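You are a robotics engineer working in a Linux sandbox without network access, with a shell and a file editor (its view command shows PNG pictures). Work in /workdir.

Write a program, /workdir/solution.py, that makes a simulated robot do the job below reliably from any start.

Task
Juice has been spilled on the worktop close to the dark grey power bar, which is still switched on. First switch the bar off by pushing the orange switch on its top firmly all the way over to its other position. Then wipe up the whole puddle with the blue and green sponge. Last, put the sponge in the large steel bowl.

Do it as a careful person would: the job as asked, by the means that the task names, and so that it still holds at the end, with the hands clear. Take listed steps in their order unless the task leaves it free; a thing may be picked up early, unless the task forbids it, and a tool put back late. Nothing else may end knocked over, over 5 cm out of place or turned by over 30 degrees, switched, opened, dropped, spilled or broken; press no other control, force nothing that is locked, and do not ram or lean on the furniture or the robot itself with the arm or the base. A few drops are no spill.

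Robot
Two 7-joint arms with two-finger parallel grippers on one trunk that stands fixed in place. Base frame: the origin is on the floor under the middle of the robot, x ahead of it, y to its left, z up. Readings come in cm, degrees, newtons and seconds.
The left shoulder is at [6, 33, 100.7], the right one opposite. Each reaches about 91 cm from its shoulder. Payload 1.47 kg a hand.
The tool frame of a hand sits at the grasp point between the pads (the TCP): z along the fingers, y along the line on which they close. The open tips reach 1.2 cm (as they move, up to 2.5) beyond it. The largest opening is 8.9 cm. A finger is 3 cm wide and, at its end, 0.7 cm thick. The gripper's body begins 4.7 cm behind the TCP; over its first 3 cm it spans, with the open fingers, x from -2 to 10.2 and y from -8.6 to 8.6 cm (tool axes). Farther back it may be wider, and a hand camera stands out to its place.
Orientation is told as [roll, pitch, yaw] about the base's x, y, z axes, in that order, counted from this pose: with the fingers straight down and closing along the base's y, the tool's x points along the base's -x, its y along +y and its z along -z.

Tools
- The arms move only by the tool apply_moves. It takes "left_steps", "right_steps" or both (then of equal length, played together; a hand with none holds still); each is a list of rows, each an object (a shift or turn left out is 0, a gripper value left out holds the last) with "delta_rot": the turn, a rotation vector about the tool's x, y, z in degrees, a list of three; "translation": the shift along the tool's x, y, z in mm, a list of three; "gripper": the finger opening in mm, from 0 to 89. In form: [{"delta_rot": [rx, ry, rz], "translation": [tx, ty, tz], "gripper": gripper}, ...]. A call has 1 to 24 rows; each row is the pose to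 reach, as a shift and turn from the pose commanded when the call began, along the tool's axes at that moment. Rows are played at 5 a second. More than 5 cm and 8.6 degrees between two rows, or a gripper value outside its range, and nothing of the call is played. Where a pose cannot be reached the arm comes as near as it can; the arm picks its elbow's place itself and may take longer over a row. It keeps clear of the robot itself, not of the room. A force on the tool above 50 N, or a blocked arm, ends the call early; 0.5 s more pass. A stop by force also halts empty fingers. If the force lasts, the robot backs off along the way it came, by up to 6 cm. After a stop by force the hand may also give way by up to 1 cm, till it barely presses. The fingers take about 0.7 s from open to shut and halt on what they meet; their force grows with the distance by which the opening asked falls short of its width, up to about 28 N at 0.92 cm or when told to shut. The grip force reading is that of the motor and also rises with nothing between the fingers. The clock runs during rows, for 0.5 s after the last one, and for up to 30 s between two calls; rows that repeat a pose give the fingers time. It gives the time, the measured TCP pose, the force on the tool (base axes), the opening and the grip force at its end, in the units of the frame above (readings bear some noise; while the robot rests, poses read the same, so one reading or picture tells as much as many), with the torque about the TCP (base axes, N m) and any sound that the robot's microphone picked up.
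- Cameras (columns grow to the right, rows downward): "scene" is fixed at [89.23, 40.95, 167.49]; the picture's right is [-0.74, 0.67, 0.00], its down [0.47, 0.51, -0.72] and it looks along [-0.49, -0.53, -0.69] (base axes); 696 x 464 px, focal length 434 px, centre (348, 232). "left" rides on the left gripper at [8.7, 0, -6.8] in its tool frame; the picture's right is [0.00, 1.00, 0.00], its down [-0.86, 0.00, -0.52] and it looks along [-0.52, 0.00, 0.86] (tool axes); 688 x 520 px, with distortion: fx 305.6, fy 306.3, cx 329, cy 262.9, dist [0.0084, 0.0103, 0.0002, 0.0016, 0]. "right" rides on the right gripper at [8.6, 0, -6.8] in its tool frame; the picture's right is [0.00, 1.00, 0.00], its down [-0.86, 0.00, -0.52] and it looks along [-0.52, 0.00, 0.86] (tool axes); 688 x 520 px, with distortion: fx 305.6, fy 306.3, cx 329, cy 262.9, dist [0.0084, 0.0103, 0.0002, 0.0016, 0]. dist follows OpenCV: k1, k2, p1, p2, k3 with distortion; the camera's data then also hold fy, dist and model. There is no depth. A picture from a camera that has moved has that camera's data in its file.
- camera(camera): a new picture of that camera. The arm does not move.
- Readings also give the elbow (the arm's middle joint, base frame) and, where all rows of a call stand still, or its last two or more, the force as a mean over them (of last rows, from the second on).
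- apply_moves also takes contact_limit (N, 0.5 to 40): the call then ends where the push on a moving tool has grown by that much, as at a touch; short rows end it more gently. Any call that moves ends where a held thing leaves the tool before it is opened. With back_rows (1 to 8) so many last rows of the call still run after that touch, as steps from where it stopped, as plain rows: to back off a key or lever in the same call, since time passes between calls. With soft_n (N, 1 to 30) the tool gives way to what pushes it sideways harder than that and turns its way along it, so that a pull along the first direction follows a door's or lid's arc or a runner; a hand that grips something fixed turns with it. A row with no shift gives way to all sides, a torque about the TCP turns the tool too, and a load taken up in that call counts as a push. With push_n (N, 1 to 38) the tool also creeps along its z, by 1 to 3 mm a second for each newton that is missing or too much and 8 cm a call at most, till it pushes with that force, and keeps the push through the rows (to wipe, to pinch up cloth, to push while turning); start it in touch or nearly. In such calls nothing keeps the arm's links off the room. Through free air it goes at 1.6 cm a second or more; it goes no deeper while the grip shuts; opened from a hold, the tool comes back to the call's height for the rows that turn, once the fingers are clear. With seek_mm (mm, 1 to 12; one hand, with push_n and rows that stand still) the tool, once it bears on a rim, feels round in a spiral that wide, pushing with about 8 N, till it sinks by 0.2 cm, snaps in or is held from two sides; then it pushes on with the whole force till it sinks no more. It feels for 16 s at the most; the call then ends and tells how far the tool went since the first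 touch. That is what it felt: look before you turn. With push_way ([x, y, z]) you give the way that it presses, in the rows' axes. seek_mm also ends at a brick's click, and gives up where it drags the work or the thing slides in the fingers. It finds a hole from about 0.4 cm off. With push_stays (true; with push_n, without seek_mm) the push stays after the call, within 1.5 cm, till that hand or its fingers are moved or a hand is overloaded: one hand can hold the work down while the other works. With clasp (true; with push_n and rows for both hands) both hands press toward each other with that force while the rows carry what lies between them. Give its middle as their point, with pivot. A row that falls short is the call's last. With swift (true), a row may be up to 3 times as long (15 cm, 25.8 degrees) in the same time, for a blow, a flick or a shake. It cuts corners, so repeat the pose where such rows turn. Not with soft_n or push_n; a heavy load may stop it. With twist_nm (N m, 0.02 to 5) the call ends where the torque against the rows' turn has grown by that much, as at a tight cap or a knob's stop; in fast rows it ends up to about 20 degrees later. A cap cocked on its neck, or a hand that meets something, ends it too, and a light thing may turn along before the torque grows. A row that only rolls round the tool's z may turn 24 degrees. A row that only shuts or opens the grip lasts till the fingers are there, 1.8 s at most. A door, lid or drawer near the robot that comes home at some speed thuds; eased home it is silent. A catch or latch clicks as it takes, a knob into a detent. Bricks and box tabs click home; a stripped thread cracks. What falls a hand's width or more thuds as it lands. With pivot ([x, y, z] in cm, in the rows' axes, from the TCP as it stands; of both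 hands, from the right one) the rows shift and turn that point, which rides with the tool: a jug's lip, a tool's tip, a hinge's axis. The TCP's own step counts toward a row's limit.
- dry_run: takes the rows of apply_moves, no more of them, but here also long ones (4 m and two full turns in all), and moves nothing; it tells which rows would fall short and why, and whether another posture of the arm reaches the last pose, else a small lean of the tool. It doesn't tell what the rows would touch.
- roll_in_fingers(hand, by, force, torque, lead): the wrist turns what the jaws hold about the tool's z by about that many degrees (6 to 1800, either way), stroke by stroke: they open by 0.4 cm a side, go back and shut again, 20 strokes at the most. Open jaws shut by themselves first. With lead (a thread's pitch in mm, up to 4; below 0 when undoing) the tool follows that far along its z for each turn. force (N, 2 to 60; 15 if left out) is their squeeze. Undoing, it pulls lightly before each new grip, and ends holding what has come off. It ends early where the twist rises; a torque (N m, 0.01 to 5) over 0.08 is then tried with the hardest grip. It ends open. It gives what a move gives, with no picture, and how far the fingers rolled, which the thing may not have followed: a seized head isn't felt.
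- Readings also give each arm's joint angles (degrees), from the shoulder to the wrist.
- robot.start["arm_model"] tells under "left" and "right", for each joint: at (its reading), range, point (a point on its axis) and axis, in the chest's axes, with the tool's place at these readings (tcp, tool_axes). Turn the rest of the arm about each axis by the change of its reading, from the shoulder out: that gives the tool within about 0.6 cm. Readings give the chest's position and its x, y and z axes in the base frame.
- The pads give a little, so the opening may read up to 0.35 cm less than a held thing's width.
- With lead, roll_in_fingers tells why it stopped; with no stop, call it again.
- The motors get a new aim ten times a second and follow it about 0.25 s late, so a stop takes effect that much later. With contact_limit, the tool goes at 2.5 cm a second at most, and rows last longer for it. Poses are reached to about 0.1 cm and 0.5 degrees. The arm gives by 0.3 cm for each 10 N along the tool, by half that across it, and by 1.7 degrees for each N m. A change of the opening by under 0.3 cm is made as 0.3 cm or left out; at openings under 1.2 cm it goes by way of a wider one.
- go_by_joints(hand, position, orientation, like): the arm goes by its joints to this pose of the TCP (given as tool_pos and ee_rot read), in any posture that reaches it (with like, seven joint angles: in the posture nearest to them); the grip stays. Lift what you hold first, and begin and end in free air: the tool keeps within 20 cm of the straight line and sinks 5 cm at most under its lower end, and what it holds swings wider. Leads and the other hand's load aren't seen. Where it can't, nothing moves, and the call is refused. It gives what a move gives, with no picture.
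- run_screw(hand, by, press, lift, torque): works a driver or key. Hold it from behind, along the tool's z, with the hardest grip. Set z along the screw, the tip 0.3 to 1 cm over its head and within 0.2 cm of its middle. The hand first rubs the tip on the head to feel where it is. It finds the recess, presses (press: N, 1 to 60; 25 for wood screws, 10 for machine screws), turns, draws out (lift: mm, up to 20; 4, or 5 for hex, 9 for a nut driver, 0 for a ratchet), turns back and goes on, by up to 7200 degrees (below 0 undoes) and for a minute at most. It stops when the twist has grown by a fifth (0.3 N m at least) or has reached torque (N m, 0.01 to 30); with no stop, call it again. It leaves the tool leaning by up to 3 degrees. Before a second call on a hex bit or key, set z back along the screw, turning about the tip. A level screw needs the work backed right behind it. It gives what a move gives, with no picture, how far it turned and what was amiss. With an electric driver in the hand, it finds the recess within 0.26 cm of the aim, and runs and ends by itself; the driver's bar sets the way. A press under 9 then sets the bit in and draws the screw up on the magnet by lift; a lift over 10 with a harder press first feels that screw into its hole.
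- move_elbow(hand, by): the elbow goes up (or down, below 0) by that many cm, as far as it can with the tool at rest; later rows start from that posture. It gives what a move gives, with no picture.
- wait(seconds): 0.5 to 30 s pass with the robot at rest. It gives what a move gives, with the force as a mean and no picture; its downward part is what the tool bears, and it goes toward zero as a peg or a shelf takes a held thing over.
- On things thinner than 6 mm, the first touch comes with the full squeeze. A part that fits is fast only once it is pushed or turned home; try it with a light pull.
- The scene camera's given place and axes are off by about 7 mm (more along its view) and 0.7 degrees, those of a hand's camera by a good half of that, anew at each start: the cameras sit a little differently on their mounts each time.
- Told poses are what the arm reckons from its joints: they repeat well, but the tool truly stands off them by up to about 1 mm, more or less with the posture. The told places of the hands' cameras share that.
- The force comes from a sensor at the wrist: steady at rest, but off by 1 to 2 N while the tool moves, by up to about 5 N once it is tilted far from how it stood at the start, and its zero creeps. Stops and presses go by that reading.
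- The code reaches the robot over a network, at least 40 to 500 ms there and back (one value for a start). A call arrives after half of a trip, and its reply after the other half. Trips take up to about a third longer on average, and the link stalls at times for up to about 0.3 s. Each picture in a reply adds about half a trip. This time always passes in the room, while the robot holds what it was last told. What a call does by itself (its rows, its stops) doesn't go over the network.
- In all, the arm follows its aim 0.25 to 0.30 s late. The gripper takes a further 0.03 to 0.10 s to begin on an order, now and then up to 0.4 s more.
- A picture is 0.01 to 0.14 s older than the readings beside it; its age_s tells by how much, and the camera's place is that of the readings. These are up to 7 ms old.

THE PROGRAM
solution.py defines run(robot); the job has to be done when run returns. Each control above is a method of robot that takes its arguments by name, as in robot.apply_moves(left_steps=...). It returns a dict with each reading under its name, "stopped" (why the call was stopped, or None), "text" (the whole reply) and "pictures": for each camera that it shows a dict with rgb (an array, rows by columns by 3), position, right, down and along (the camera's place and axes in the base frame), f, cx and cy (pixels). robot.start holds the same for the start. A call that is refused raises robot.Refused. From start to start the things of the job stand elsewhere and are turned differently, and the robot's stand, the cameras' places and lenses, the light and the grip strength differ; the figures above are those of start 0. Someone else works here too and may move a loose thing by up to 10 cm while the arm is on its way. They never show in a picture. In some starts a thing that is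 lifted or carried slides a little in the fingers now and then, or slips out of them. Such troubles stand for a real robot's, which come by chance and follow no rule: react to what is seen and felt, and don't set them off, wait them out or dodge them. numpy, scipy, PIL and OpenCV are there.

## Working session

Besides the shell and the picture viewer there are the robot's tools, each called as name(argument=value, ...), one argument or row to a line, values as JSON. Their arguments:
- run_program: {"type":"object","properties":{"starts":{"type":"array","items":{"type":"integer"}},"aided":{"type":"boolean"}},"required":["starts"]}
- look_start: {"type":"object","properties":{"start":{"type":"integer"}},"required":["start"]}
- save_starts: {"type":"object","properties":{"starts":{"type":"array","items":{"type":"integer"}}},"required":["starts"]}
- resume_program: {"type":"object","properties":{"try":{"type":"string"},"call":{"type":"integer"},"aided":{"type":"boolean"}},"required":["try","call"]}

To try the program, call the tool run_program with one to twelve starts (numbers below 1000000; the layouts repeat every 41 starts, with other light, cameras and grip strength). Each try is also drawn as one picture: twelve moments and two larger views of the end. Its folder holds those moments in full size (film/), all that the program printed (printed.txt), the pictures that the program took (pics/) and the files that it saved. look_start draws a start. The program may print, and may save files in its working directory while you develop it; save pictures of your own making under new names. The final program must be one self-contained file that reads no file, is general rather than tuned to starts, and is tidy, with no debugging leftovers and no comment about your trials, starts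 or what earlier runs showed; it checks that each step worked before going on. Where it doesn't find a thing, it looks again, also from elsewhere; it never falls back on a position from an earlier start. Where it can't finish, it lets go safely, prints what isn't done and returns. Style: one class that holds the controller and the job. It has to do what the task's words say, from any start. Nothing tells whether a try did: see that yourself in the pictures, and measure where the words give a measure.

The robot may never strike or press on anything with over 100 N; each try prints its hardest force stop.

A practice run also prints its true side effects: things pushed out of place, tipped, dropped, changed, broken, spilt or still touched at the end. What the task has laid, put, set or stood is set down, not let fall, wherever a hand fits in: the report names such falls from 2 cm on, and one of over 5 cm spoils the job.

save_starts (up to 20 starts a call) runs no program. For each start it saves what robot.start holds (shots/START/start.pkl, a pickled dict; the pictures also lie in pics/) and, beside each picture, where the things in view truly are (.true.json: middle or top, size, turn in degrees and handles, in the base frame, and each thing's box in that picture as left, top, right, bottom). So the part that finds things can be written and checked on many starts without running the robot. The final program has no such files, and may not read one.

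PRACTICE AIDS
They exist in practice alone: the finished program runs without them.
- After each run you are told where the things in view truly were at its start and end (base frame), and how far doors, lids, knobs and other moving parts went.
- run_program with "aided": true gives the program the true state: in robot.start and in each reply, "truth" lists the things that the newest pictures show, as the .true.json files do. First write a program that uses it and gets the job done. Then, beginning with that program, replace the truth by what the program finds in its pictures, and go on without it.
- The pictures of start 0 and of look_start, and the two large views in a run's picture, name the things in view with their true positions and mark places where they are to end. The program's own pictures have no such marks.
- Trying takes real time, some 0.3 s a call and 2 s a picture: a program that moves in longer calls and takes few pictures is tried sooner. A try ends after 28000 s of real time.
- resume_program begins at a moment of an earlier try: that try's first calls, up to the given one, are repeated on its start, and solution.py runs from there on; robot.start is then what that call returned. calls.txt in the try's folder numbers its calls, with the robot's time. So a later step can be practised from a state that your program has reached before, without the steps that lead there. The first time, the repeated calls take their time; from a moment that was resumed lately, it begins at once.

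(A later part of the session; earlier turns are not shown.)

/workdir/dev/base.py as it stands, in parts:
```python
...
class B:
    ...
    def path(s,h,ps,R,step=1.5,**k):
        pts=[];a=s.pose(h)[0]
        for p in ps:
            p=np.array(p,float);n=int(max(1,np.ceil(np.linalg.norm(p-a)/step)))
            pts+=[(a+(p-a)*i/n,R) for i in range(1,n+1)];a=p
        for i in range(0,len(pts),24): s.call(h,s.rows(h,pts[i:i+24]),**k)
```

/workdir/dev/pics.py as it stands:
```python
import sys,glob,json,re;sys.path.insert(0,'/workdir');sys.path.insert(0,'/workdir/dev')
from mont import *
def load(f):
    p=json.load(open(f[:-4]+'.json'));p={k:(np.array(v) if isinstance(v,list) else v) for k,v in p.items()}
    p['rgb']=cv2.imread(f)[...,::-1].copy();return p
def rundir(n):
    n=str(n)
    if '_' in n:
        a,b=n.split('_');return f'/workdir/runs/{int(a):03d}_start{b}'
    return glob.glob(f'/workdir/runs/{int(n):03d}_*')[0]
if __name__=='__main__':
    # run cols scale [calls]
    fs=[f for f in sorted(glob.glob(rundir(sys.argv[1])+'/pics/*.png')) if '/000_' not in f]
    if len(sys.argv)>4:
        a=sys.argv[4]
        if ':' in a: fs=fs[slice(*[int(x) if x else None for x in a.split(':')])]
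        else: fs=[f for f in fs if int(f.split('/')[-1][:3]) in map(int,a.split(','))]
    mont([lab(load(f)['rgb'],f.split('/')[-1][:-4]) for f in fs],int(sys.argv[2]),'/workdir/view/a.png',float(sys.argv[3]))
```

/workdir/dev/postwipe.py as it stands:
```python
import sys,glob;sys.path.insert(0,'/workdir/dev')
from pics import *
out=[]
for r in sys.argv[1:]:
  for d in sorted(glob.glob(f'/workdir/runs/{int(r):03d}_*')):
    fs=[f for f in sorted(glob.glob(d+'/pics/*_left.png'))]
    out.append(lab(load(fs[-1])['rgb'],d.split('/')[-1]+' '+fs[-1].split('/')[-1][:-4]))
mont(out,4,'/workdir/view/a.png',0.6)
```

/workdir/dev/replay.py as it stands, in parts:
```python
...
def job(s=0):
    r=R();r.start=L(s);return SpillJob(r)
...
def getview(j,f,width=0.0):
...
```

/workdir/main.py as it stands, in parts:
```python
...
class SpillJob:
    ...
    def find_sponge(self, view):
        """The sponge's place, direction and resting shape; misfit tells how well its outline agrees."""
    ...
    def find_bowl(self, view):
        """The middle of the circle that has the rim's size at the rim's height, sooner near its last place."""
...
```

```bash
cd /workdir && python dev/postwipe.py 23 && python dev/t13.py 23
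```

```text
bar score                  12 [0.71 0.75 0.82 0.84 0.85] 023_start92 023_start93
puddle area                24 [46.37 47.08 50.69 53.04 54.11] 023_start92 023_start88
puddle r-b median          24 [0.45 0.46 0.49 0.52 0.53] 023_start86 023_start84
puddle r-b 20%             24 [0.42 0.43 0.46 0.48 0.48] 023_start86 023_start84
puddle red 95%             24 [0.2  0.21 0.22 0.23 0.23] 023_start86 023_start89
puddle light 5%            24 [0.78 0.78 0.8  0.82 0.83] 023_start91 023_start86
puddle edge light          24 [0.79 0.8  0.82 0.84 0.85] 023_start82 023_start86
bowl score above           12 [0.57 0.59 0.7  0.77 0.78] 023_start84 023_start90
bowl score holding         12 [0.62 0.66 0.7  0.74 0.83] 023_start82 023_start90
sponge misfit              12 [0.02 0.2  0.43 0.98 1.01] 023_start82 023_start84
sponge red 90%             12 [-1.27 -1.1  -1.   -0.88 -0.87] 023_start89 023_start92
sponge blue 90%            12 [-0.85 -0.82 -0.66 -0.58 -0.54] 023_start84 023_start92
sponge light 10%           12 [0.27 0.29 0.33 0.34 0.34] 023_start91 023_start93
sponge in bowl misfit      12 [0.09 0.13 0.28 0.43 0.56] 023_start89 023_start84
sponge in bowl red 90%     12 [-1.1  -1.08 -0.83 -0.68 -0.65] 023_start89 023_start86
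sponge in bowl blue 90%    12 [-0.94 -0.87 -0.67 -0.51 -0.48] 023_start85 023_start87
sponge in bowl light 10%   12 [0.28 0.28 0.33 0.35 0.35] 023_start85 023_start88
dry r-b max                12 [0.02 0.02 0.03 0.04 0.04] 023_start91 023_start85
```

View /workdir/view/a.png

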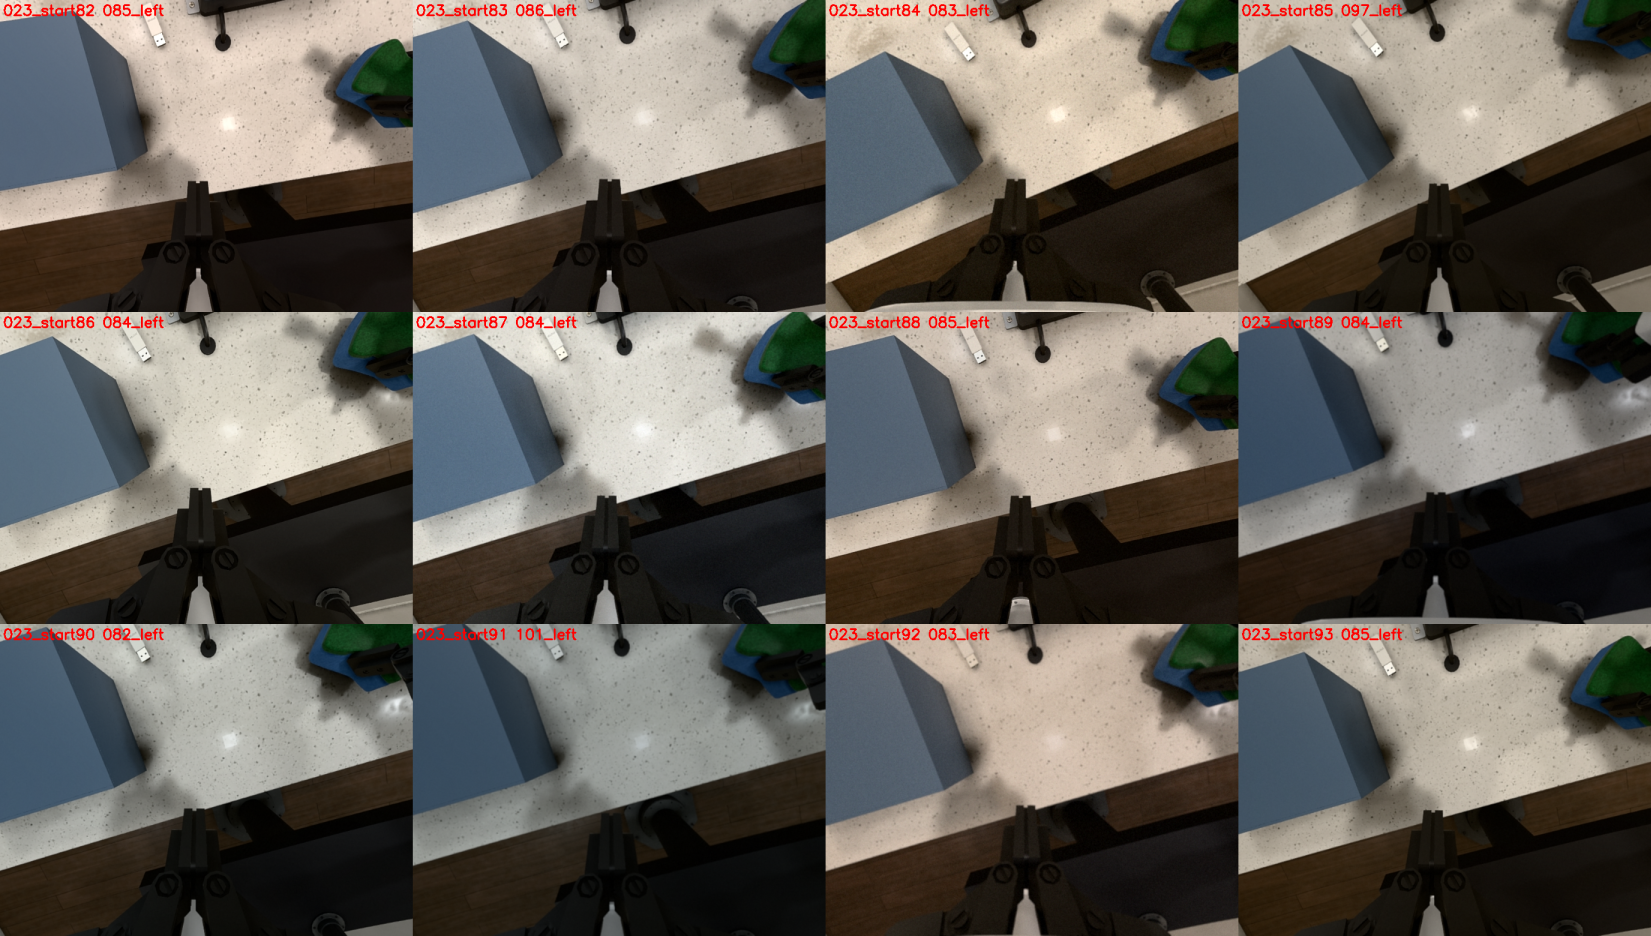

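run_program(
  starts=[65,106,98,99,103,66,68,64,74,410019,820028,123030],
)

```text
start 65: the program ran to its end; ended at 387 s after 251 calls; force stops 0; side effects: none; picture: runs/024_start65/film.png
truly, at the start (base frame, cm): power bar switch middle [70.3, 15.3, 93.9], slid to 1.0 (shut 0.0, open 1.0); sponge middle [63.4, 2.6, 91.6]; steel mixing bowl middle [59.6, -31.2, 96.2], turned -84.0 degrees; cards drawer middle [58.5, 32.7, 97.5], slid to 0.0 (shut 0.0, open 10.0); boards drawer middle [58.5, 41.0, 97.5], slid to 0.0 (shut 0.0, open 10.0); headers drawer middle [58.5, 32.7, 92.0], slid to 0.0 (shut 0.0, open 10.0); parts chest middle [58.0, 41.0, 95.6], turned 90.0 degrees
truly, at the end (base frame, cm): power bar switch middle [70.3, 14.3, 93.9], slid to -0.0 (shut 0.0, open 1.0); sponge middle [60.6, -31.6, 92.3]; steel mixing bowl middle [59.6, -31.2, 96.2], turned -84.0 degrees; boards drawer middle [58.5, 41.0, 97.5], slid to 0.0 (shut 0.0, open 10.0); parts chest middle [58.0, 41.0, 95.6], turned 90.0 degrees; cards drawer middle [58.5, 32.7, 97.5], slid to 0.0 (shut 0.0, open 10.0); cells drawer middle [58.5, 49.3, 97.5], slid to 0.0 (shut 0.0, open 10.0); heat sinks drawer middle [58.5, 41.0, 92.0], slid to 0.0 (shut 0.0, open 10.0); rechargeable cell middle [62.7, 49.3, 96.7], turned 90.0 degrees; headers drawer middle [58.5, 32.7, 92.0], slid to 0.0 (shut 0.0, open 10.0); sticks drawer middle [58.5, 49.3, 92.0], slid to 0.0 (shut 0.0, open 10.0); system master stick middle [67.6, 23.8, 90.4], turned 102.0 degrees; small monitor middle [75.7, -56.6, 95.0], turned 93.0 degrees
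truly, parts that move: power bar switch slides from 0 (shut) to 10 (open) mm: 10 at the start, -0 to 10 on the way, -0 at the end; cards drawer slides from 0 (shut) to 100 (open) mm: 0 at the start, 0 to 0 on the way, 0 at the end; boards drawer slides from 0 (shut) to 100 (open) mm: 0 at the start, 0 to 0 on the way, 0 at the end; headers drawer slides from 0 (shut) to 100 (open) mm: 0 at the start, 0 to 0 on the way, 0 at the end; heat sinks drawer slides from 0 (shut) to 100 (open) mm: 0 at the start, 0 to 0 on the way, 0 at the end; cells drawer slides from 0 (shut) to 100 (open) mm: 0 at the start, 0 to 0 on the way, 0 at the end; write button slides from 0 (shut) to 1 (open) mm: -0 at the start, -0 to -0 on the way, -0 at the end; back charger bay spring slides from 0 (shut) to 2 (open) mm: -0 at the start, -0 to -0 on the way, -0 at the end
The job is done.

start 106: the program ran to its end; ended at 361 s after 209 calls; force stops 0; side effects: sponge was laid on the spill, not wiped over it; picture: runs/024_start106/film.png
truly, at the start (base frame, cm): power bar switch middle [70.3, 15.3, 93.9], slid to 1.0 (shut 0.0, open 1.0); sponge middle [63.4, 2.6, 91.6]; steel mixing bowl middle [59.6, -31.2, 96.2], turned -84.0 degrees; cards drawer middle [58.5, 32.7, 97.5], slid to 0.0 (shut 0.0, open 10.0); headers drawer middle [58.5, 32.7, 92.0], slid to 0.0 (shut 0.0, open 10.0); boards drawer middle [58.5, 41.0, 97.5], slid to 0.0 (shut 0.0, open 10.0); parts chest middle [58.0, 41.0, 95.6], turned 90.0 degrees; heat sinks drawer middle [58.5, 41.0, 92.0], slid to 0.0 (shut 0.0, open 10.0)
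truly, at the end (base frame, cm): power bar switch middle [70.3, 14.3, 93.9], slid to -0.0 (shut 0.0, open 1.0); sponge middle [63.3, 2.4, 91.6]; steel mixing bowl middle [59.6, -31.2, 96.2], turned -84.0 degrees; boards drawer middle [58.5, 41.0, 97.5], slid to 0.0 (shut 0.0, open 10.0); parts chest middle [58.0, 41.0, 95.6], turned 90.0 degrees; cards drawer middle [58.5, 32.7, 97.5], slid to 0.0 (shut 0.0, open 10.0); cells drawer middle [58.5, 49.3, 97.5], slid to 0.0 (shut 0.0, open 10.0); heat sinks drawer middle [58.5, 41.0, 92.0], slid to 0.0 (shut 0.0, open 10.0); headers drawer middle [58.5, 32.7, 92.0], slid to 0.0 (shut 0.0, open 10.0); sticks drawer middle [58.5, 49.3, 92.0], slid to 0.0 (shut 0.0, open 10.0); system master stick middle [67.6, 23.8, 90.4], turned 102.0 degrees; small monitor middle [75.7, -56.6, 95.0], turned 93.0 degrees; fan rotor middle [78.4, 58.3, 96.0], turned to -0.0 degrees (shut -10000000.0, open 10000000.0)
truly, parts that move: power bar switch slides from 0 (shut) to 10 (open) mm: 10 at the start, -0 to 10 on the way, -0 at the end; cards drawer slides from 0 (shut) to 100 (open) mm: 0 at the start, 0 to 0 on the way, 0 at the end; headers drawer slides from 0 (shut) to 100 (open) mm: 0 at the start, 0 to 0 on the way, 0 at the end; boards drawer slides from 0 (shut) to 100 (open) mm: 0 at the start, 0 to 0 on the way, 0 at the end; heat sinks drawer slides from 0 (shut) to 100 (open) mm: 0 at the start, 0 to 0 on the way, 0 at the end; cells drawer slides from 0 (shut) to 100 (open) mm: 0 at the start, 0 to 0 on the way, 0 at the end; sticks drawer slides from 0 (shut) to 100 (open) mm: 0 at the start, 0 to 0 on the way, 0 at the end; write button slides from 0 (shut) to 1 (open) mm: -0 at the start, -0 to -0 on the way, -0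 at the end
Stopped: the sponge could not be taken
Not done: wipe up the puddle; put the sponge in the bowl

start 98: the program ran to its end; ended at 144 s after 85 calls; force stops 0; side effects: none; picture: runs/024_start98/film.png
truly, at the start (base frame, cm): power bar switch middle [60.3, 15.3, 93.9], slid to 1.0 (shut 0.0, open 1.0); sponge middle [57.2, -5.1, 91.7]; steel mixing bowl middle [54.5, -28.6, 96.2], turned 62.0 degrees; cards drawer middle [48.5, 32.7, 97.5], slid to 0.0 (shut 0.0, open 10.0); boards drawer middle [48.5, 41.0, 97.5], slid to 0.0 (shut 0.0, open 10.0); headers drawer middle [48.5, 32.7, 92.0], slid to 0.0 (shut 0.0, open 10.0); parts chest middle [48.0, 41.0, 95.6], turned 90.0 degrees; heat sinks drawer middle [48.5, 41.0, 92.0], slid to 0.0 (shut 0.0, open 10.0); system master stick middle [57.6, 23.7, 90.4], turned 102.0 degrees; cells drawer middle [48.5, 49.3, 97.5], slid to 0.0 (shut 0.0, open 10.0)
truly, at the end (base frame, cm): power bar switch middle [60.3, 14.3, 93.9], slid to 0.0 (shut 0.0, open 1.0); sponge middle [55.2, -29.0, 92.1]; steel mixing bowl middle [54.5, -28.6, 96.2], turned 62.0 degrees; boards drawer middle [48.5, 41.0, 97.5], slid to 0.0 (shut 0.0, open 10.0); cards drawer middle [48.5, 32.7, 97.5], slid to 0.0 (shut 0.0, open 10.0); parts chest middle [48.0, 41.0, 95.6], turned 90.0 degrees; cells drawer middle [48.5, 49.3, 97.5], slid to 0.0 (shut 0.0, open 10.0); rechargeable cell middle [52.7, 49.3, 96.7], turned 90.0 degrees; heat sinks drawer middle [48.5, 41.0, 92.0], slid to 0.0 (shut 0.0, open 10.0); headers drawer middle [48.5, 32.7, 92.0], slid to 0.0 (shut 0.0, open 10.0); sticks drawer middle [48.5, 49.3, 92.0], slid to 0.0 (shut 0.0, open 10.0); system master stick middle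 [57.6, 23.7, 90.4], turned 102.0 degrees; small monitor middle [65.7, -56.6, 95.0], turned 93.0 degrees; fan rotor middle [68.4, 58.3, 96.0], turned to -0.0 degrees (shut -10000000.0, open 10000000.0); monitor stand middle [65.1, -57.3, 93.4], turned 93.0 degrees; fume fan middle [69.0, 58.0, 95.3], turned 65.0 degrees
truly, parts that move: power bar switch slides from 0 (shut) to 10 (open) mm: 10 at the start, -0 to 10 on the way, 0 at the end; cards drawer slides from 0 (shut) to 100 (open) mm: 0 at the start, 0 to 0 on the way, 0 at the end; boards drawer slides from 0 (shut) to 100 (open) mm: 0 at the start, 0 to 0 on the way, 0 at the end; headers drawer slides from 0 (shut) to 100 (open) mm: 0 at the start, 0 to 0 on the way, 0 at the end; heat sinks drawer slides from 0 (shut) to 100 (open) mm: 0 at the start, 0 to 0 on the way, 0 at the end; cells drawer slides from 0 (shut) to 100 (open) mm: 0 at the start, 0 to 0 on the way, 0 at the end; write button slides from 0 (shut) to 1 (open) mm: -0 at the start, -0 to -0 on the way, -0 at the end; back charger bay spring slides from 0 (shut) to 2 (open) mm: -0 at the start, -0 to -0 on the way, -0 at the end
The job is done.

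start 99: the program ran to its end; ended at 134 s after 87 calls; force stops 0; side effects: none; picture: runs/024_start99/film.png
truly, at the start (base frame, cm): power bar switch middle [65.3, 15.3, 93.9], slid to 1.0 (shut 0.0, open 1.0); sponge middle [46.5, -0.4, 91.6]; steel mixing bowl middle [58.0, -26.0, 96.2], turned -90.0 degrees
truly, at the end (base frame, cm): power bar switch middle [65.3, 14.3, 93.9], slid to -0.0 (shut 0.0, open 1.0); sponge middle [58.3, -26.4, 92.0]; steel mixing bowl middle [58.0, -26.0, 96.2], turned -90.0 degrees; parts chest middle [53.0, 41.0, 95.6], turned 90.0 degrees; system master stick middle [62.6, 23.8, 90.4], turned 102.0 degrees; small monitor middle [70.7, -56.6, 95.0], turned 93.0 degrees; monitor stand middle [70.1, -57.2, 93.4], turned 93.0 degrees; pin header middle [79.2, -43.3, 90.3], turned 96.0 degrees; socket header middle [79.5, -46.8, 90.3], turned 96.0 degrees
truly, parts that move: power bar switch slides from 0 (shut) to 10 (open) mm: 10 at the start, -0 to 10 on the way, -0 at the end; cards drawer slides from 0 (shut) to 100 (open) mm: 0 at the start, 0 to 0 on the way, 0 at the end; headers drawer slides from 0 (shut) to 100 (open) mm: 0 at the start, 0 to 0 on the way, 0 at the end; write button slides from 0 (shut) to 1 (open) mm: -0 at the start, -0 to -0 on the way, -0 at the end; boards drawer slides from 0 (shut) to 100 (open) mm: 0 at the start, 0 to 0 on the way, 0 at the end; back charger bay spring slides from 0 (shut) to 2 (open) mm: -0 at the start, -0 to -0 on the way, -0 at the end; front charger bay spring slides from 0 (shut) to 2 (open) mm: -0 at the start, -0 to -0 on the way, -0 at the end; heat sinks drawer slides from 0 (shut) to 100 (open) mm: 0 at the start, 0 to 0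 on the way, 0 at the end
The job is done.

start 103: the program ran to its end; ended at 131 s after 88 calls; force stops 0; side effects: none; picture: runs/024_start103/film.png
truly, at the start (base frame, cm): power bar switch middle [70.3, 10.3, 93.9], slid to 1.0 (shut 0.0, open 1.0); sponge middle [69.4, -13.7, 91.6]; steel mixing bowl middle [54.4, -45.8, 96.2], turned 89.0 degrees; cards drawer middle [58.5, 27.7, 97.5], slid to 0.0 (shut 0.0, open 10.0)
truly, at the end (base frame, cm): power bar switch middle [70.3, 9.3, 93.9], slid to -0.0 (shut 0.0, open 1.0); sponge middle [55.3, -45.9, 92.2]; steel mixing bowl middle [54.4, -45.8, 96.2], turned 89.0 degrees; parts chest middle [58.0, 36.0, 95.6], turned 90.0 degrees; cards drawer middle [58.5, 27.7, 97.5], slid to 0.0 (shut 0.0, open 10.0); headers drawer middle [58.5, 27.7, 92.0], slid to 0.0 (shut 0.0, open 10.0); system master stick middle [67.6, 18.7, 90.4], turned 102.0 degrees; small monitor middle [75.7, -61.6, 95.0], turned 93.0 degrees
truly, parts that move: power bar switch slides from 0 (shut) to 10 (open) mm: 10 at the start, -0 to 10 on the way, -0 at the end; cards drawer slides from 0 (shut) to 100 (open) mm: 0 at the start, 0 to 0 on the way, 0 at the end; headers drawer slides from 0 (shut) to 100 (open) mm: 0 at the start, 0 to 0 on the way, 0 at the end; write button slides from 0 (shut) to 1 (open) mm: -0 at the start, -0 to -0 on the way, -0 at the end; boards drawer slides from 0 (shut) to 100 (open) mm: 0 at the start, 0 to 0 on the way, 0 at the end; heat sinks drawer slides from 0 (shut) to 100 (open) mm: 0 at the start, 0 to 0 on the way, 0 at the end; back charger bay spring slides from 0 (shut) to 2 (open) mm: -0 at the start, -0 to -0 on the way, -0 at the end; front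 charger bay spring slides from 0 (shut) to 2 (open) mm: -0 at the start, -0 to -0 on the way, -0 at the end
The job is done.

start 66: the program ran to its end; ended at 168 s after 110 calls; force stops 0; side effects: none; picture: runs/024_start66/film.png
truly, at the start (base frame, cm): power bar switch middle [60.3, 15.3, 93.9], slid to 1.0 (shut 0.0, open 1.0); sponge middle [52.1, -2.1, 91.6]; steel mixing bowl middle [48.9, -22.7, 96.2], turned -94.0 degrees; cards drawer middle [48.5, 32.7, 97.5], slid to 0.0 (shut 0.0, open 10.0); headers drawer middle [48.5, 32.7, 92.0], slid to 0.0 (shut 0.0, open 10.0); boards drawer middle [48.5, 41.0, 97.5], slid to 0.0 (shut 0.0, open 10.0); parts chest middle [48.0, 41.0, 95.6], turned 90.0 degrees; system master stick middle [57.6, 23.7, 90.4], turned 102.0 degrees; black wide plug middle [64.3, 9.0, 91.2], turned 90.0 degrees; heat sinks drawer middle [48.5, 41.0, 92.0], slid to 0.0 (shut 0.0, open 10.0); white wide plug middle [64.3, 3.0, 91.2], turned 90.0 degrees; cells drawer middle [48.5, 49.3, 97.5], slid to 0.0 (shut 0.0, open 10.0)
truly, at the end (base frame, cm): power bar switch middle [60.3, 14.3, 93.9], slid to 0.02 (shut 0.0, open 1.0); sponge middle [49.4, -22.6, 92.0]; steel mixing bowl middle [48.9, -22.7, 96.2], turned -94.0 degrees; boards drawer middle [48.5, 41.0, 97.5], slid to 0.0 (shut 0.0, open 10.0); cards drawer middle [48.5, 32.7, 97.5], slid to 0.0 (shut 0.0, open 10.0); parts chest middle [48.0, 41.0, 95.6], turned 90.0 degrees; cells drawer middle [48.5, 49.3, 97.5], slid to 0.0 (shut 0.0, open 10.0); heat sinks drawer middle [48.5, 41.0, 92.0], slid to 0.0 (shut 0.0, open 10.0); headers drawer middle [48.5, 32.7, 92.0], slid to 0.0 (shut 0.0, open 10.0); sticks drawer middle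 [48.5, 49.3, 92.0], slid to 0.0 (shut 0.0, open 10.0); system master stick middle [57.6, 23.7, 90.4], turned 102.0 degrees; fan rotor middle [68.4, 58.3, 96.0], turned to -0.0 degrees (shut -10000000.0, open 10000000.0); monitor stand middle [65.1, -57.3, 93.4], turned 93.0 degrees; fume fan middle [69.0, 58.0, 95.3], turned 65.0 degrees; cell charger middle [75.0, 34.5, 91.1], turned 90.0 degrees; card writer middle [73.5, 25.0, 91.0], turned 90.0 degrees
truly, parts that move: power bar switch slides from 0 (shut) to 10 (open) mm: 10 at the start, -0 to 10 on the way, 0.2 at the end; cards drawer slides from 0 (shut) to 100 (open) mm: 0 at the start, 0 to 0 on the way, 0 at the end; headers drawer slides from 0 (shut) to 100 (open) mm: 0 at the start, 0 to 0 on the way, 0 at the end; boards drawer slides from 0 (shut) to 100 (open) mm: 0 at the start, 0 to 0 on the way, 0 at the end; heat sinks drawer slides from 0 (shut) to 100 (open) mm: 0 at the start, 0 to 0 on the way, 0 at the end; cells drawer slides from 0 (shut) to 100 (open) mm: 0 at the start, 0 to 0 on the way, 0 at the end; sticks drawer slides from 0 (shut) to 100 (open) mm: 0 at the start, 0 to 0 on the way, 0 at the end; write button slides from 0 (shut) to 1 (open) mm: -0 at the start, -0 to -0 on the way, -0 at the end
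The job is done.

start 68: the program ran to its end; ended at 169 s after 101 calls; force stops 0; side effects: none; picture: runs/024_start68/film.png
truly, at the start (base frame, cm): power bar switch middle [70.3, 10.3, 93.9], slid to 1.0 (shut 0.0, open 1.0); sponge middle [64.1, -5.0, 91.6]; steel mixing bowl middle [58.9, -29.5, 96.2], turned 108.0 degrees; cards drawer middle [58.5, 27.7, 97.5], slid to 0.0 (shut 0.0, open 10.0); boards drawer middle [58.5, 36.0, 97.5], slid to 0.0 (shut 0.0, open 10.0); headers drawer middle [58.5, 27.7, 92.0], slid to 0.0 (shut 0.0, open 10.0); parts chest middle [58.0, 36.0, 95.6], turned 90.0 degrees; heat sinks drawer middle [58.5, 36.0, 92.0], slid to 0.0 (shut 0.0, open 10.0); cells drawer middle [58.5, 44.3, 97.5], slid to 0.0 (shut 0.0, open 10.0); system master stick middle [67.6, 18.8, 90.4], turned 102.0 degrees
truly, at the end (base frame, cm): power bar switch middle [70.3, 9.3, 93.9], slid to -0.0 (shut 0.0, open 1.0); sponge middle [59.7, -29.5, 92.1]; steel mixing bowl middle [58.9, -29.5, 96.2], turned 108.0 degrees; boards drawer middle [58.5, 36.0, 97.5], slid to 0.0 (shut 0.0, open 10.0); cells drawer middle [58.5, 44.3, 97.5], slid to 0.0 (shut 0.0, open 10.0); parts chest middle [58.0, 36.0, 95.6], turned 90.0 degrees; cards drawer middle [58.5, 27.7, 97.5], slid to 0.0 (shut 0.0, open 10.0); rechargeable cell middle [62.7, 44.3, 96.7], turned 90.0 degrees; heat sinks drawer middle [58.5, 36.0, 92.0], slid to 0.0 (shut 0.0, open 10.0); sticks drawer middle [58.5, 44.3, 92.0], slid to 0.0 (shut 0.0, open 10.0); headers drawer middle [58.5, 27.7, 92.0], slid to 0.0 (shut 0.0, open 10.0); system master stick middle [67.6, 18.8, 90.4], turned 102.0 degrees; fume fan middle [79.0, 53.0, 95.3], turned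 65.0 degrees; small monitor middle [75.7, -61.6, 95.0], turned 93.0 degrees
truly, parts that move: power bar switch slides from 0 (shut) to 10 (open) mm: 10 at the start, -0 to 10 on the way, -0 at the end; cards drawer slides from 0 (shut) to 100 (open) mm: 0 at the start, 0 to 0 on the way, 0 at the end; boards drawer slides from 0 (shut) to 100 (open) mm: 0 at the start, 0 to 0 on the way, 0 at the end; headers drawer slides from 0 (shut) to 100 (open) mm: 0 at the start, 0 to 0 on the way, 0 at the end; heat sinks drawer slides from 0 (shut) to 100 (open) mm: 0 at the start, 0 to 0 on the way, 0 at the end; cells drawer slides from 0 (shut) to 100 (open) mm: 0 at the start, 0 to 0 on the way, 0 at the end; write button slides from 0 (shut) to 1 (open) mm: -0 at the start, -0 to -0 on the way, -0 at the end; back charger bay spring slides from 0 (shut) to 2 (open) mm: -0 at the start, -0 to -0 on the way, -0 at the end
The job is done.

start 64: the program ran to its end; ended at 137 s after 91 calls; force stops 0; side effects: none; picture: runs/024_start64/film.png
truly, at the start (base frame, cm): power bar switch middle [65.3, 15.3, 93.9], slid to 1.0 (shut 0.0, open 1.0); sponge middle [50.6, -3.3, 91.6]; steel mixing bowl middle [51.7, -29.3, 96.2], turned -68.0 degrees; cards drawer middle [53.5, 32.7, 97.5], slid to 0.0 (shut 0.0, open 10.0)
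truly, at the end (base frame, cm): power bar switch middle [65.3, 14.3, 93.9], slid to 0.0 (shut 0.0, open 1.0); sponge middle [53.5, -32.8, 92.2]; steel mixing bowl middle [52.9, -32.1, 96.2], turned -68.0 degrees; cards drawer middle [53.5, 32.7, 97.5], slid to 0.0 (shut 0.0, open 10.0); parts chest middle [53.0, 41.0, 95.6], turned 90.0 degrees; headers drawer middle [53.5, 32.7, 92.0], slid to 0.0 (shut 0.0, open 10.0); system master stick middle [62.6, 23.7, 90.4], turned 102.0 degrees; small monitor middle [70.7, -56.6, 95.0], turned 93.0 degrees; monitor stand middle [70.1, -57.3, 93.4], turned 93.0 degrees; socket header middle [79.4, -46.8, 90.3], turned 96.0 degrees
truly, parts that move: power bar switch slides from 0 (shut) to 10 (open) mm: 10 at the start, -0 to 10 on the way, 0 at the end; cards drawer slides from 0 (shut) to 100 (open) mm: 0 at the start, 0 to 0 on the way, 0 at the end; headers drawer slides from 0 (shut) to 100 (open) mm: 0 at the start, 0 to 0 on the way, 0 at the end; boards drawer slides from 0 (shut) to 100 (open) mm: 0 at the start, 0 to 0 on the way, 0 at the end; write button slides from 0 (shut) to 1 (open) mm: -0 at the start, -0 to -0 on the way, -0 at the end; heat sinks drawer slides from 0 (shut) to 100 (open) mm: 0 at the start, 0 to 0 on the way, 0 at the end; back charger bay spring slides from 0 (shut) to 2 (open) mm: -0 at the start, -0 to -0 on the way, -0 at the end; front charger bay spring slides from 0 (shut) to 2 (open) mm: -0 at the start, -0 to -0 on the way, -0 at the end
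The job is done.

start 74: the program ran to its end; ended at 144 s after 97 calls; force stops 0; side effects: none; picture: runs/024_start74/film.png
truly, at the start (base frame, cm): power bar switch middle [65.3, 15.3, 93.9], slid to 1.0 (shut 0.0, open 1.0); sponge middle [50.6, -4.7, 91.6]; steel mixing bowl middle [50.3, -24.9, 96.2], turned -81.0 degrees; cards drawer middle [53.5, 32.7, 97.5], slid to 0.0 (shut 0.0, open 10.0); headers drawer middle [53.5, 32.7, 92.0], slid to 0.0 (shut 0.0, open 10.0); boards drawer middle [53.5, 41.0, 97.5], slid to 0.0 (shut 0.0, open 10.0); parts chest middle [53.0, 41.0, 95.6], turned 90.0 degrees; system master stick middle [62.6, 23.8, 90.4], turned 102.0 degrees; heat sinks drawer middle [53.5, 41.0, 92.0], slid to 0.0 (shut 0.0, open 10.0)
truly, at the end (base frame, cm): power bar switch middle [65.3, 14.3, 93.9], slid to 0.0 (shut 0.0, open 1.0); sponge middle [51.1, -24.5, 92.2]; steel mixing bowl middle [50.3, -24.9, 96.2], turned -81.0 degrees; boards drawer middle [53.5, 41.0, 97.5], slid to 0.0 (shut 0.0, open 10.0); cards drawer middle [53.5, 32.7, 97.5], slid to 0.0 (shut 0.0, open 10.0); parts chest middle [53.0, 41.0, 95.6], turned 90.0 degrees; cells drawer middle [53.5, 49.3, 97.5], slid to 0.0 (shut 0.0, open 10.0); heat sinks drawer middle [53.5, 41.0, 92.0], slid to 0.0 (shut 0.0, open 10.0); headers drawer middle [53.5, 32.7, 92.0], slid to 0.0 (shut 0.0, open 10.0); sticks drawer middle [53.5, 49.3, 92.0], slid to 0.0 (shut 0.0, open 10.0); system master stick middle [62.6, 23.8, 90.4], turned 102.0 degrees; fan rotor middle [73.4, 58.3, 96.0], turned to -0.0 degrees (shut -10000000.0, open 10000000.0); fume fan middle [74.0, 58.0, 95.3], turned 65.0 degrees; cell charger middle [80.0, 34.5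, 91.1], turned 90.0 degrees
truly, parts that move: power bar switch slides from 0 (shut) to 10 (open) mm: 10 at the start, -0 to 10 on the way, 0 at the end; cards drawer slides from 0 (shut) to 100 (open) mm: 0 at the start, 0 to 0 on the way, 0 at the end; headers drawer slides from 0 (shut) to 100 (open) mm: 0 at the start, 0 to 0 on the way, 0 at the end; boards drawer slides from 0 (shut) to 100 (open) mm: 0 at the start, 0 to 0 on the way, 0 at the end; heat sinks drawer slides from 0 (shut) to 100 (open) mm: 0 at the start, 0 to 0 on the way, 0 at the end; cells drawer slides from 0 (shut) to 100 (open) mm: 0 at the start, 0 to 0 on the way, 0 at the end; sticks drawer slides from 0 (shut) to 100 (open) mm: 0 at the start, 0 to 0 on the way, 0 at the end; write button slides from 0 (shut) to 1 (open) mm: -0 at the start, -0 to -0 on the way, -0 at the end
The job is done.

start 410019: the program ran to its end; ended at 144 s after 84 calls; force stops 0; side effects: none; picture: runs/024_start410019/film.png
truly, at the start (base frame, cm): power bar switch middle [65.3, 15.3, 93.9], slid to 1.0 (shut 0.0, open 1.0); sponge middle [42.2, -1.7, 91.6]; steel mixing bowl middle [52.2, -29.6, 96.2], turned 117.0 degrees; cards drawer middle [53.5, 32.7, 97.5], slid to 0.0 (shut 0.0, open 10.0); memory card middle [56.7, 31.1, 96.1], turned 85.0 degrees; parts chest middle [53.0, 41.0, 95.6], turned 90.0 degrees
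truly, at the end (base frame, cm): power bar switch middle [65.3, 14.3, 93.9], slid to 0.01 (shut 0.0, open 1.0); sponge middle [52.6, -28.8, 92.2]; steel mixing bowl middle [52.2, -29.6, 96.2], turned 117.0 degrees; cards drawer middle [53.5, 32.7, 97.5], slid to 0.0 (shut 0.0, open 10.0); parts chest middle [53.0, 41.0, 95.6], turned 90.0 degrees; memory card middle [56.7, 31.1, 96.1], turned 85.0 degrees; system master stick middle [62.6, 23.8, 90.4], turned 102.0 degrees; small monitor middle [70.7, -56.6, 95.0], turned 93.0 degrees; monitor stand middle [70.1, -57.2, 93.4], turned 93.0 degrees; pin header middle [79.2, -43.3, 90.3], turned 96.0 degrees; socket header middle [79.5, -46.8, 90.3], turned 96.0 degrees
truly, parts that move: power bar switch slides from 0 (shut) to 10 (open) mm: 10 at the start, -0 to 10 on the way, 0.1 at the end; cards drawer slides from 0 (shut) to 100 (open) mm: 0 at the start, 0 to 0 on the way, 0 at the end; headers drawer slides from 0 (shut) to 100 (open) mm: 0 at the start, 0 to 0 on the way, 0 at the end; write button slides from 0 (shut) to 1 (open) mm: -0 at the start, -0 to -0 on the way, -0 at the end; boards drawer slides from 0 (shut) to 100 (open) mm: 0 at the start, 0 to 0 on the way, 0 at the end; back charger bay spring slides from 0 (shut) to 2 (open) mm: -0 at the start, -0 to -0 on the way, -0 at the end; front charger bay spring slides from 0 (shut) to 2 (open) mm: -0 at the start, -0 to -0 on the way, -0 at the end; heat sinks drawer slides from 0 (shut) to 100 (open) mm: 0 at the start, 0 to 0 on the way, 0 at the end
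The job is done.

start 820028: the program ran to its end; ended at 172 s after 86 calls; force stops 0; side effects: none; picture: runs/024_start820028/film.png
truly, at the start (base frame, cm): power bar switch middle [65.3, 15.3, 93.9], slid to 1.0 (shut 0.0, open 1.0); sponge middle [45.2, 0.4, 91.6]; steel mixing bowl middle [51.3, -33.8, 96.2], turned 177.0 degrees; cards drawer middle [53.5, 32.7, 97.5], slid to 0.0 (shut 0.0, open 10.0); memory card middle [56.7, 31.1, 96.1], turned 85.0 degrees; memory card middle [56.7, 34.3, 96.1], turned 89.0 degrees; headers drawer middle [53.5, 32.7, 92.0], slid to 0.0 (shut 0.0, open 10.0); boards drawer middle [53.5, 41.0, 97.5], slid to 0.0 (shut 0.0, open 10.0); parts chest middle [53.0, 41.0, 95.6], turned 90.0 degrees; red controller board middle [55.1, 39.4, 96.2], turned 93.0 degrees; socket header middle [55.3, 31.9, 90.8], turned 89.0 degrees; system master stick middle [62.6, 23.8, 90.4], turned 102.0 degrees; heat sinks drawer middle [53.5, 41.0, 92.0], slid to 0.0 (shut 0.0, open 10.0); heat sink middle [56.9, 39.4, 90.9], turned 90.0 degrees
truly, at the end (base frame, cm): power bar switch middle [65.3, 14.3, 93.9], slid to 0.0 (shut 0.0, open 1.0); sponge middle [51.7, -34.5, 92.1]; steel mixing bowl middle [51.3, -33.8, 96.2], turned 177.0 degrees; boards drawer middle [53.5, 41.0, 97.5], slid to 0.0 (shut 0.0, open 10.0); cards drawer middle [53.5, 32.7, 97.5], slid to 0.0 (shut 0.0, open 10.0); parts chest middle [53.0, 41.0, 95.6], turned 90.0 degrees; red controller board middle [55.1, 39.4, 96.2], turned 93.0 degrees; memory card middle [56.7, 34.3, 96.1], turned 89.0 degrees; memory card middle [56.7, 31.1, 96.1], turned 85.0 degrees; heat sinks drawer middle [53.5, 41.0, 92.0], slid to 0.0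 (shut 0.0, open 10.0); headers drawer middle [53.5, 32.7, 92.0], slid to 0.0 (shut 0.0, open 10.0); heat sink middle [56.9, 39.4, 90.9], turned 90.0 degrees; heat sink middle [56.9, 42.6, 90.9], turned 99.0 degrees; socket header middle [55.3, 31.9, 90.8], turned 89.0 degrees; system master stick middle [62.6, 23.8, 90.4], turned 102.0 degrees; small monitor middle [70.7, -56.6, 95.0], turned 93.0 degrees
truly, parts that move: power bar switch slides from 0 (shut) to 10 (open) mm: 10 at the start, -0 to 10 on the way, 0 at the end; cards drawer slides from 0 (shut) to 100 (open) mm: 0 at the start, 0 to 0 on the way, 0 at the end; headers drawer slides from 0 (shut) to 100 (open) mm: 0 at the start, 0 to 0 on the way, 0 at the end; boards drawer slides from 0 (shut) to 100 (open) mm: 0 at the start, 0 to 0 on the way, 0 at the end; heat sinks drawer slides from 0 (shut) to 100 (open) mm: 0 at the start, 0 to 0 on the way, 0 at the end; write button slides from 0 (shut) to 1 (open) mm: -0 at the start, -0 to -0 on the way, -0 at the end; back charger bay spring slides from 0 (shut) to 2 (open) mm: -0 at the start, -0 to -0 on the way, -0 at the end; front charger bay spring slides from 0 (shut) to 2 (open) mm: -0 at the start, -0 to -0 on the way, -0 at the end
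The job is done.

start 123030: the program ran to its end; ended at 131 s after 86 calls; force stops 0; side effects: none; picture: runs/024_start123030/film.png
truly, at the start (base frame, cm): power bar switch middle [70.3, 20.3, 93.9], slid to 1.0 (shut 0.0, open 1.0); sponge middle [55.9, 4.8, 91.6]; steel mixing bowl middle [57.8, -22.1, 96.2], turned -40.0 degrees; cards drawer middle [58.5, 37.7, 97.5], slid to 0.0 (shut 0.0, open 10.0)
truly, at the end (base frame, cm): power bar switch middle [70.3, 19.3, 93.9], slid to -0.0 (shut 0.0, open 1.0); sponge middle [58.1, -21.6, 92.1]; steel mixing bowl middle [57.8, -22.1, 96.2], turned -40.0 degrees; cards drawer middle [58.5, 37.7, 97.5], slid to 0.0 (shut 0.0, open 10.0); boards drawer middle [58.5, 46.0, 97.5], slid to 0.0 (shut 0.0, open 10.0); parts chest middle [58.0, 46.0, 95.6], turned 90.0 degrees; cells drawer middle [58.5, 54.3, 97.5], slid to 0.0 (shut 0.0, open 10.0); headers drawer middle [58.5, 37.7, 92.0], slid to 0.0 (shut 0.0, open 10.0); system master stick middle [67.6, 28.7, 90.4], turned 102.0 degrees; small monitor middle [75.7, -51.6, 95.0], turned 93.0 degrees
truly, parts that move: power bar switch slides from 0 (shut) to 10 (open) mm: 10 at the start, -0 to 10 on the way, -0 at the end; cards drawer slides from 0 (shut) to 100 (open) mm: 0 at the start, 0 to 0 on the way, 0 at the end; headers drawer slides from 0 (shut) to 100 (open) mm: 0 at the start, 0 to 0 on the way, 0 at the end; boards drawer slides from 0 (shut) to 100 (open) mm: 0 at the start, 0 to 0 on the way, 0 at the end; cells drawer slides from 0 (shut) to 100 (open) mm: 0 at the start, 0 to 0 on the way, 0 at the end; write button slides from 0 (shut) to 1 (open) mm: -0 at the start, -0 to -0 on the way, -0 at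 the end; back charger bay spring slides from 0 (shut) to 2 (open) mm: -0 at the start, -0 to -0 on the way, -0 at the end; heat sinks drawer slides from 0 (shut) to 100 (open) mm: 0 at the start, 0 to 0 on the way, 0 at the end
The job is done.
```

```bash
cd /workdir && cat > /tmp/v.py <<'E'
import sys;sys.path.insert(0,'/workdir/dev')
from replay import *
j=job(0);d=rundir('24_64')
for f in sorted(glob.glob(d+'/pics/*.png')):
    if '_left' in f: continue
    v=getview(j,f);b=j.find_bowl(v);q=j.find_sponge(v)
    print(f.split('/')[-1],b and (b.place.round(1).tolist(),round(float(b.score),2)),q and q.place.round(1).tolist(), v.place.round(0).tolist() if 'right' in f else '')
E
python /tmp/v.py; python dev/pics.py 24_64 4 0.6 5:17
```

```text
000_right.png ([51.2, -29.5], 0.66) [50.2, -3.6] [21.0, -13.0, 136.0]
000_scene.png ([50.5, -30.8], 0.69) [49.3, -4.6] 
001_scene.png ([50.5, -30.8], 0.69) [49.3, -4.6] 
028_scene.png ([50.5, -30.8], 0.69) [49.3, -4.6] 
035_scene.png ([50.5, -30.8], 0.69) [49.3, -4.6] 
039_right.png ([51.2, -29.2], 0.72) [50.5, -3.6] [50.0, -31.0, 132.0]
040_scene.png ([50.5, -30.8], 0.69) [49.3, -4.6] 
042_right.png None [50.3, -3.3] [49.0, -5.0, 118.0]
044_scene.png ([51.8, -33.5], 0.67) [49.3, -4.6] 
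046_right.png None [50.3, -3.3] [50.0, -3.0, 118.0]
048_scene.png ([51.8, -33.5], 0.67) [49.3, -4.6] 
049_right.png None [50.3, -3.3] [54.0, 3.0, 117.0]
051_right.png None [50.3, -3.3] [54.0, 3.0, 106.0]
054_right.png None [50.3, -3.2] [54.0, 3.0, 101.0]
057_scene.png ([51.8, -33.5], 0.67) [49.8, -3.4] 
083_scene.png ([51.8, -33.5], 0.67) [54.6, 7.4] 
089_scene.png ([51.8, -33.5], 0.67) None 
090_scene.png ([51.8, -33.5], 0.67) None 
092_right.png ([52.8, -32.5], 0.72) None [61.0, -32.0, 117.0]
105_right.png ([53.2, -31.8], 0.71) [53.3, -32.6] [53.0, -33.0, 118.0]
106_scene.png ([51.8, -33.5], 0.76) [52.0, -34.8] 
```

View /workdir/view/a.png

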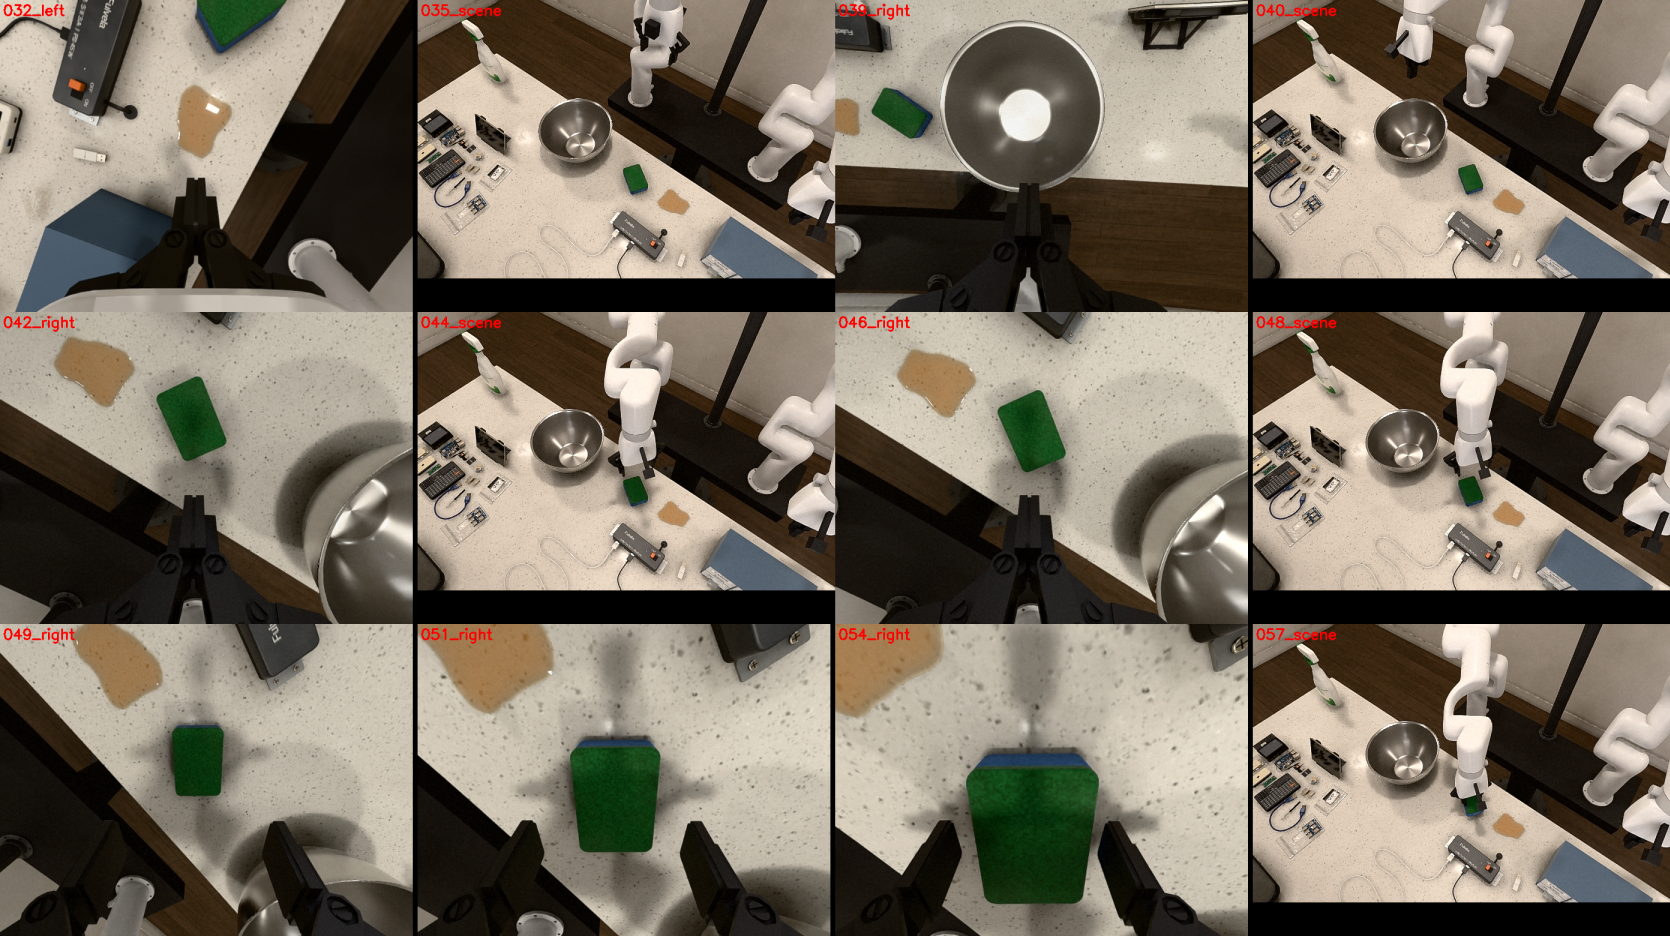

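```bash
cd /workdir && ls runs/024_start106/pics/*.png | sed 's/.*\///;s/.png//' | tr '\n' ' '; echo; ls runs/024_start65/pics/*.png | sed 's/.*\///;s/.png//' | tr '\n' ' '; echo; cat dev/exp_head.py; cat main.py dev/trace.py > solution.py
```

```text
000_left 000_right 000_scene 001_scene 005_left 028_left 029_scene 031_left 033_left 036_scene 040_right 041_scene 043_right 046_scene 047_right 049_right 052_right 066_right 068_scene 069_right 071_right 074_right 087_right 090_scene 091_right 093_right 096_right 109_right 111_scene 112_right 114_right 116_right 129_right 132_scene 133_right 135_right 137_right 150_right 152_scene 153_right 155_right 157_right 170_right 172_scene 173_right 183_right 185_scene 186_right 188_right 190_right 202_right 205_scene 206_right 208_right 210_right 222_right 225_scene 226_right 228_right 230_right 
000_left 000_right 000_scene 001_scene 005_left 031_left 032_scene 034_left 036_left 039_scene 043_right 044_scene 046_right 048_scene 049_right 051_right 054_right 068_right 071_scene 072_right 074_right 077_right 090_right 093_scene 094_right 096_right 099_right 123_right 125_scene 126_right 128_right 130_right 143_right 145_scene 146_right 148_right 150_right 163_right 165_scene 166_right 168_right 170_right 183_right 185_scene 186_right 196_right 198_scene 199_right 201_right 203_right 230_right 233_right 235_scene 236_right 238_right 240_right 243_scene 264_scene 267_left 269_scene 270_scene 272_right 283_right 284_scene 

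class X(SpillJob):
    def __init__(self, robot):
        self.robot=robot; self.state=robot.wait(seconds=0.5)
        self.shoulder={'left':np.array([6,33,100.7]),'right':np.array([6,-33,100.7])}
        self.lens={'left':np.array([8.6,0,-6.8]),'right':np.array([8.6,0,-6.8])};self.aim={};self.pose={}
        for h in ('left','right'): self.take_measured_pose(h)
        self.bar = self.bowl = self.puddle = self.sponge = self.grasp = None
    def mv(self,d,step=0.3,pic=False,**k):
        self.go('right',self.pose['right']+np.r_[d,np.zeros(5-len(d))],step=step,turn=3,**k);s=self.state
        print(d,s['right_tool_pos'],s['right_ft_force'],s['right_ft_torque'],s['right_width'],s['right_gripper_force'],(s['stopped'] or '')[:50])
        if pic: self.robot.camera(camera='right')
```

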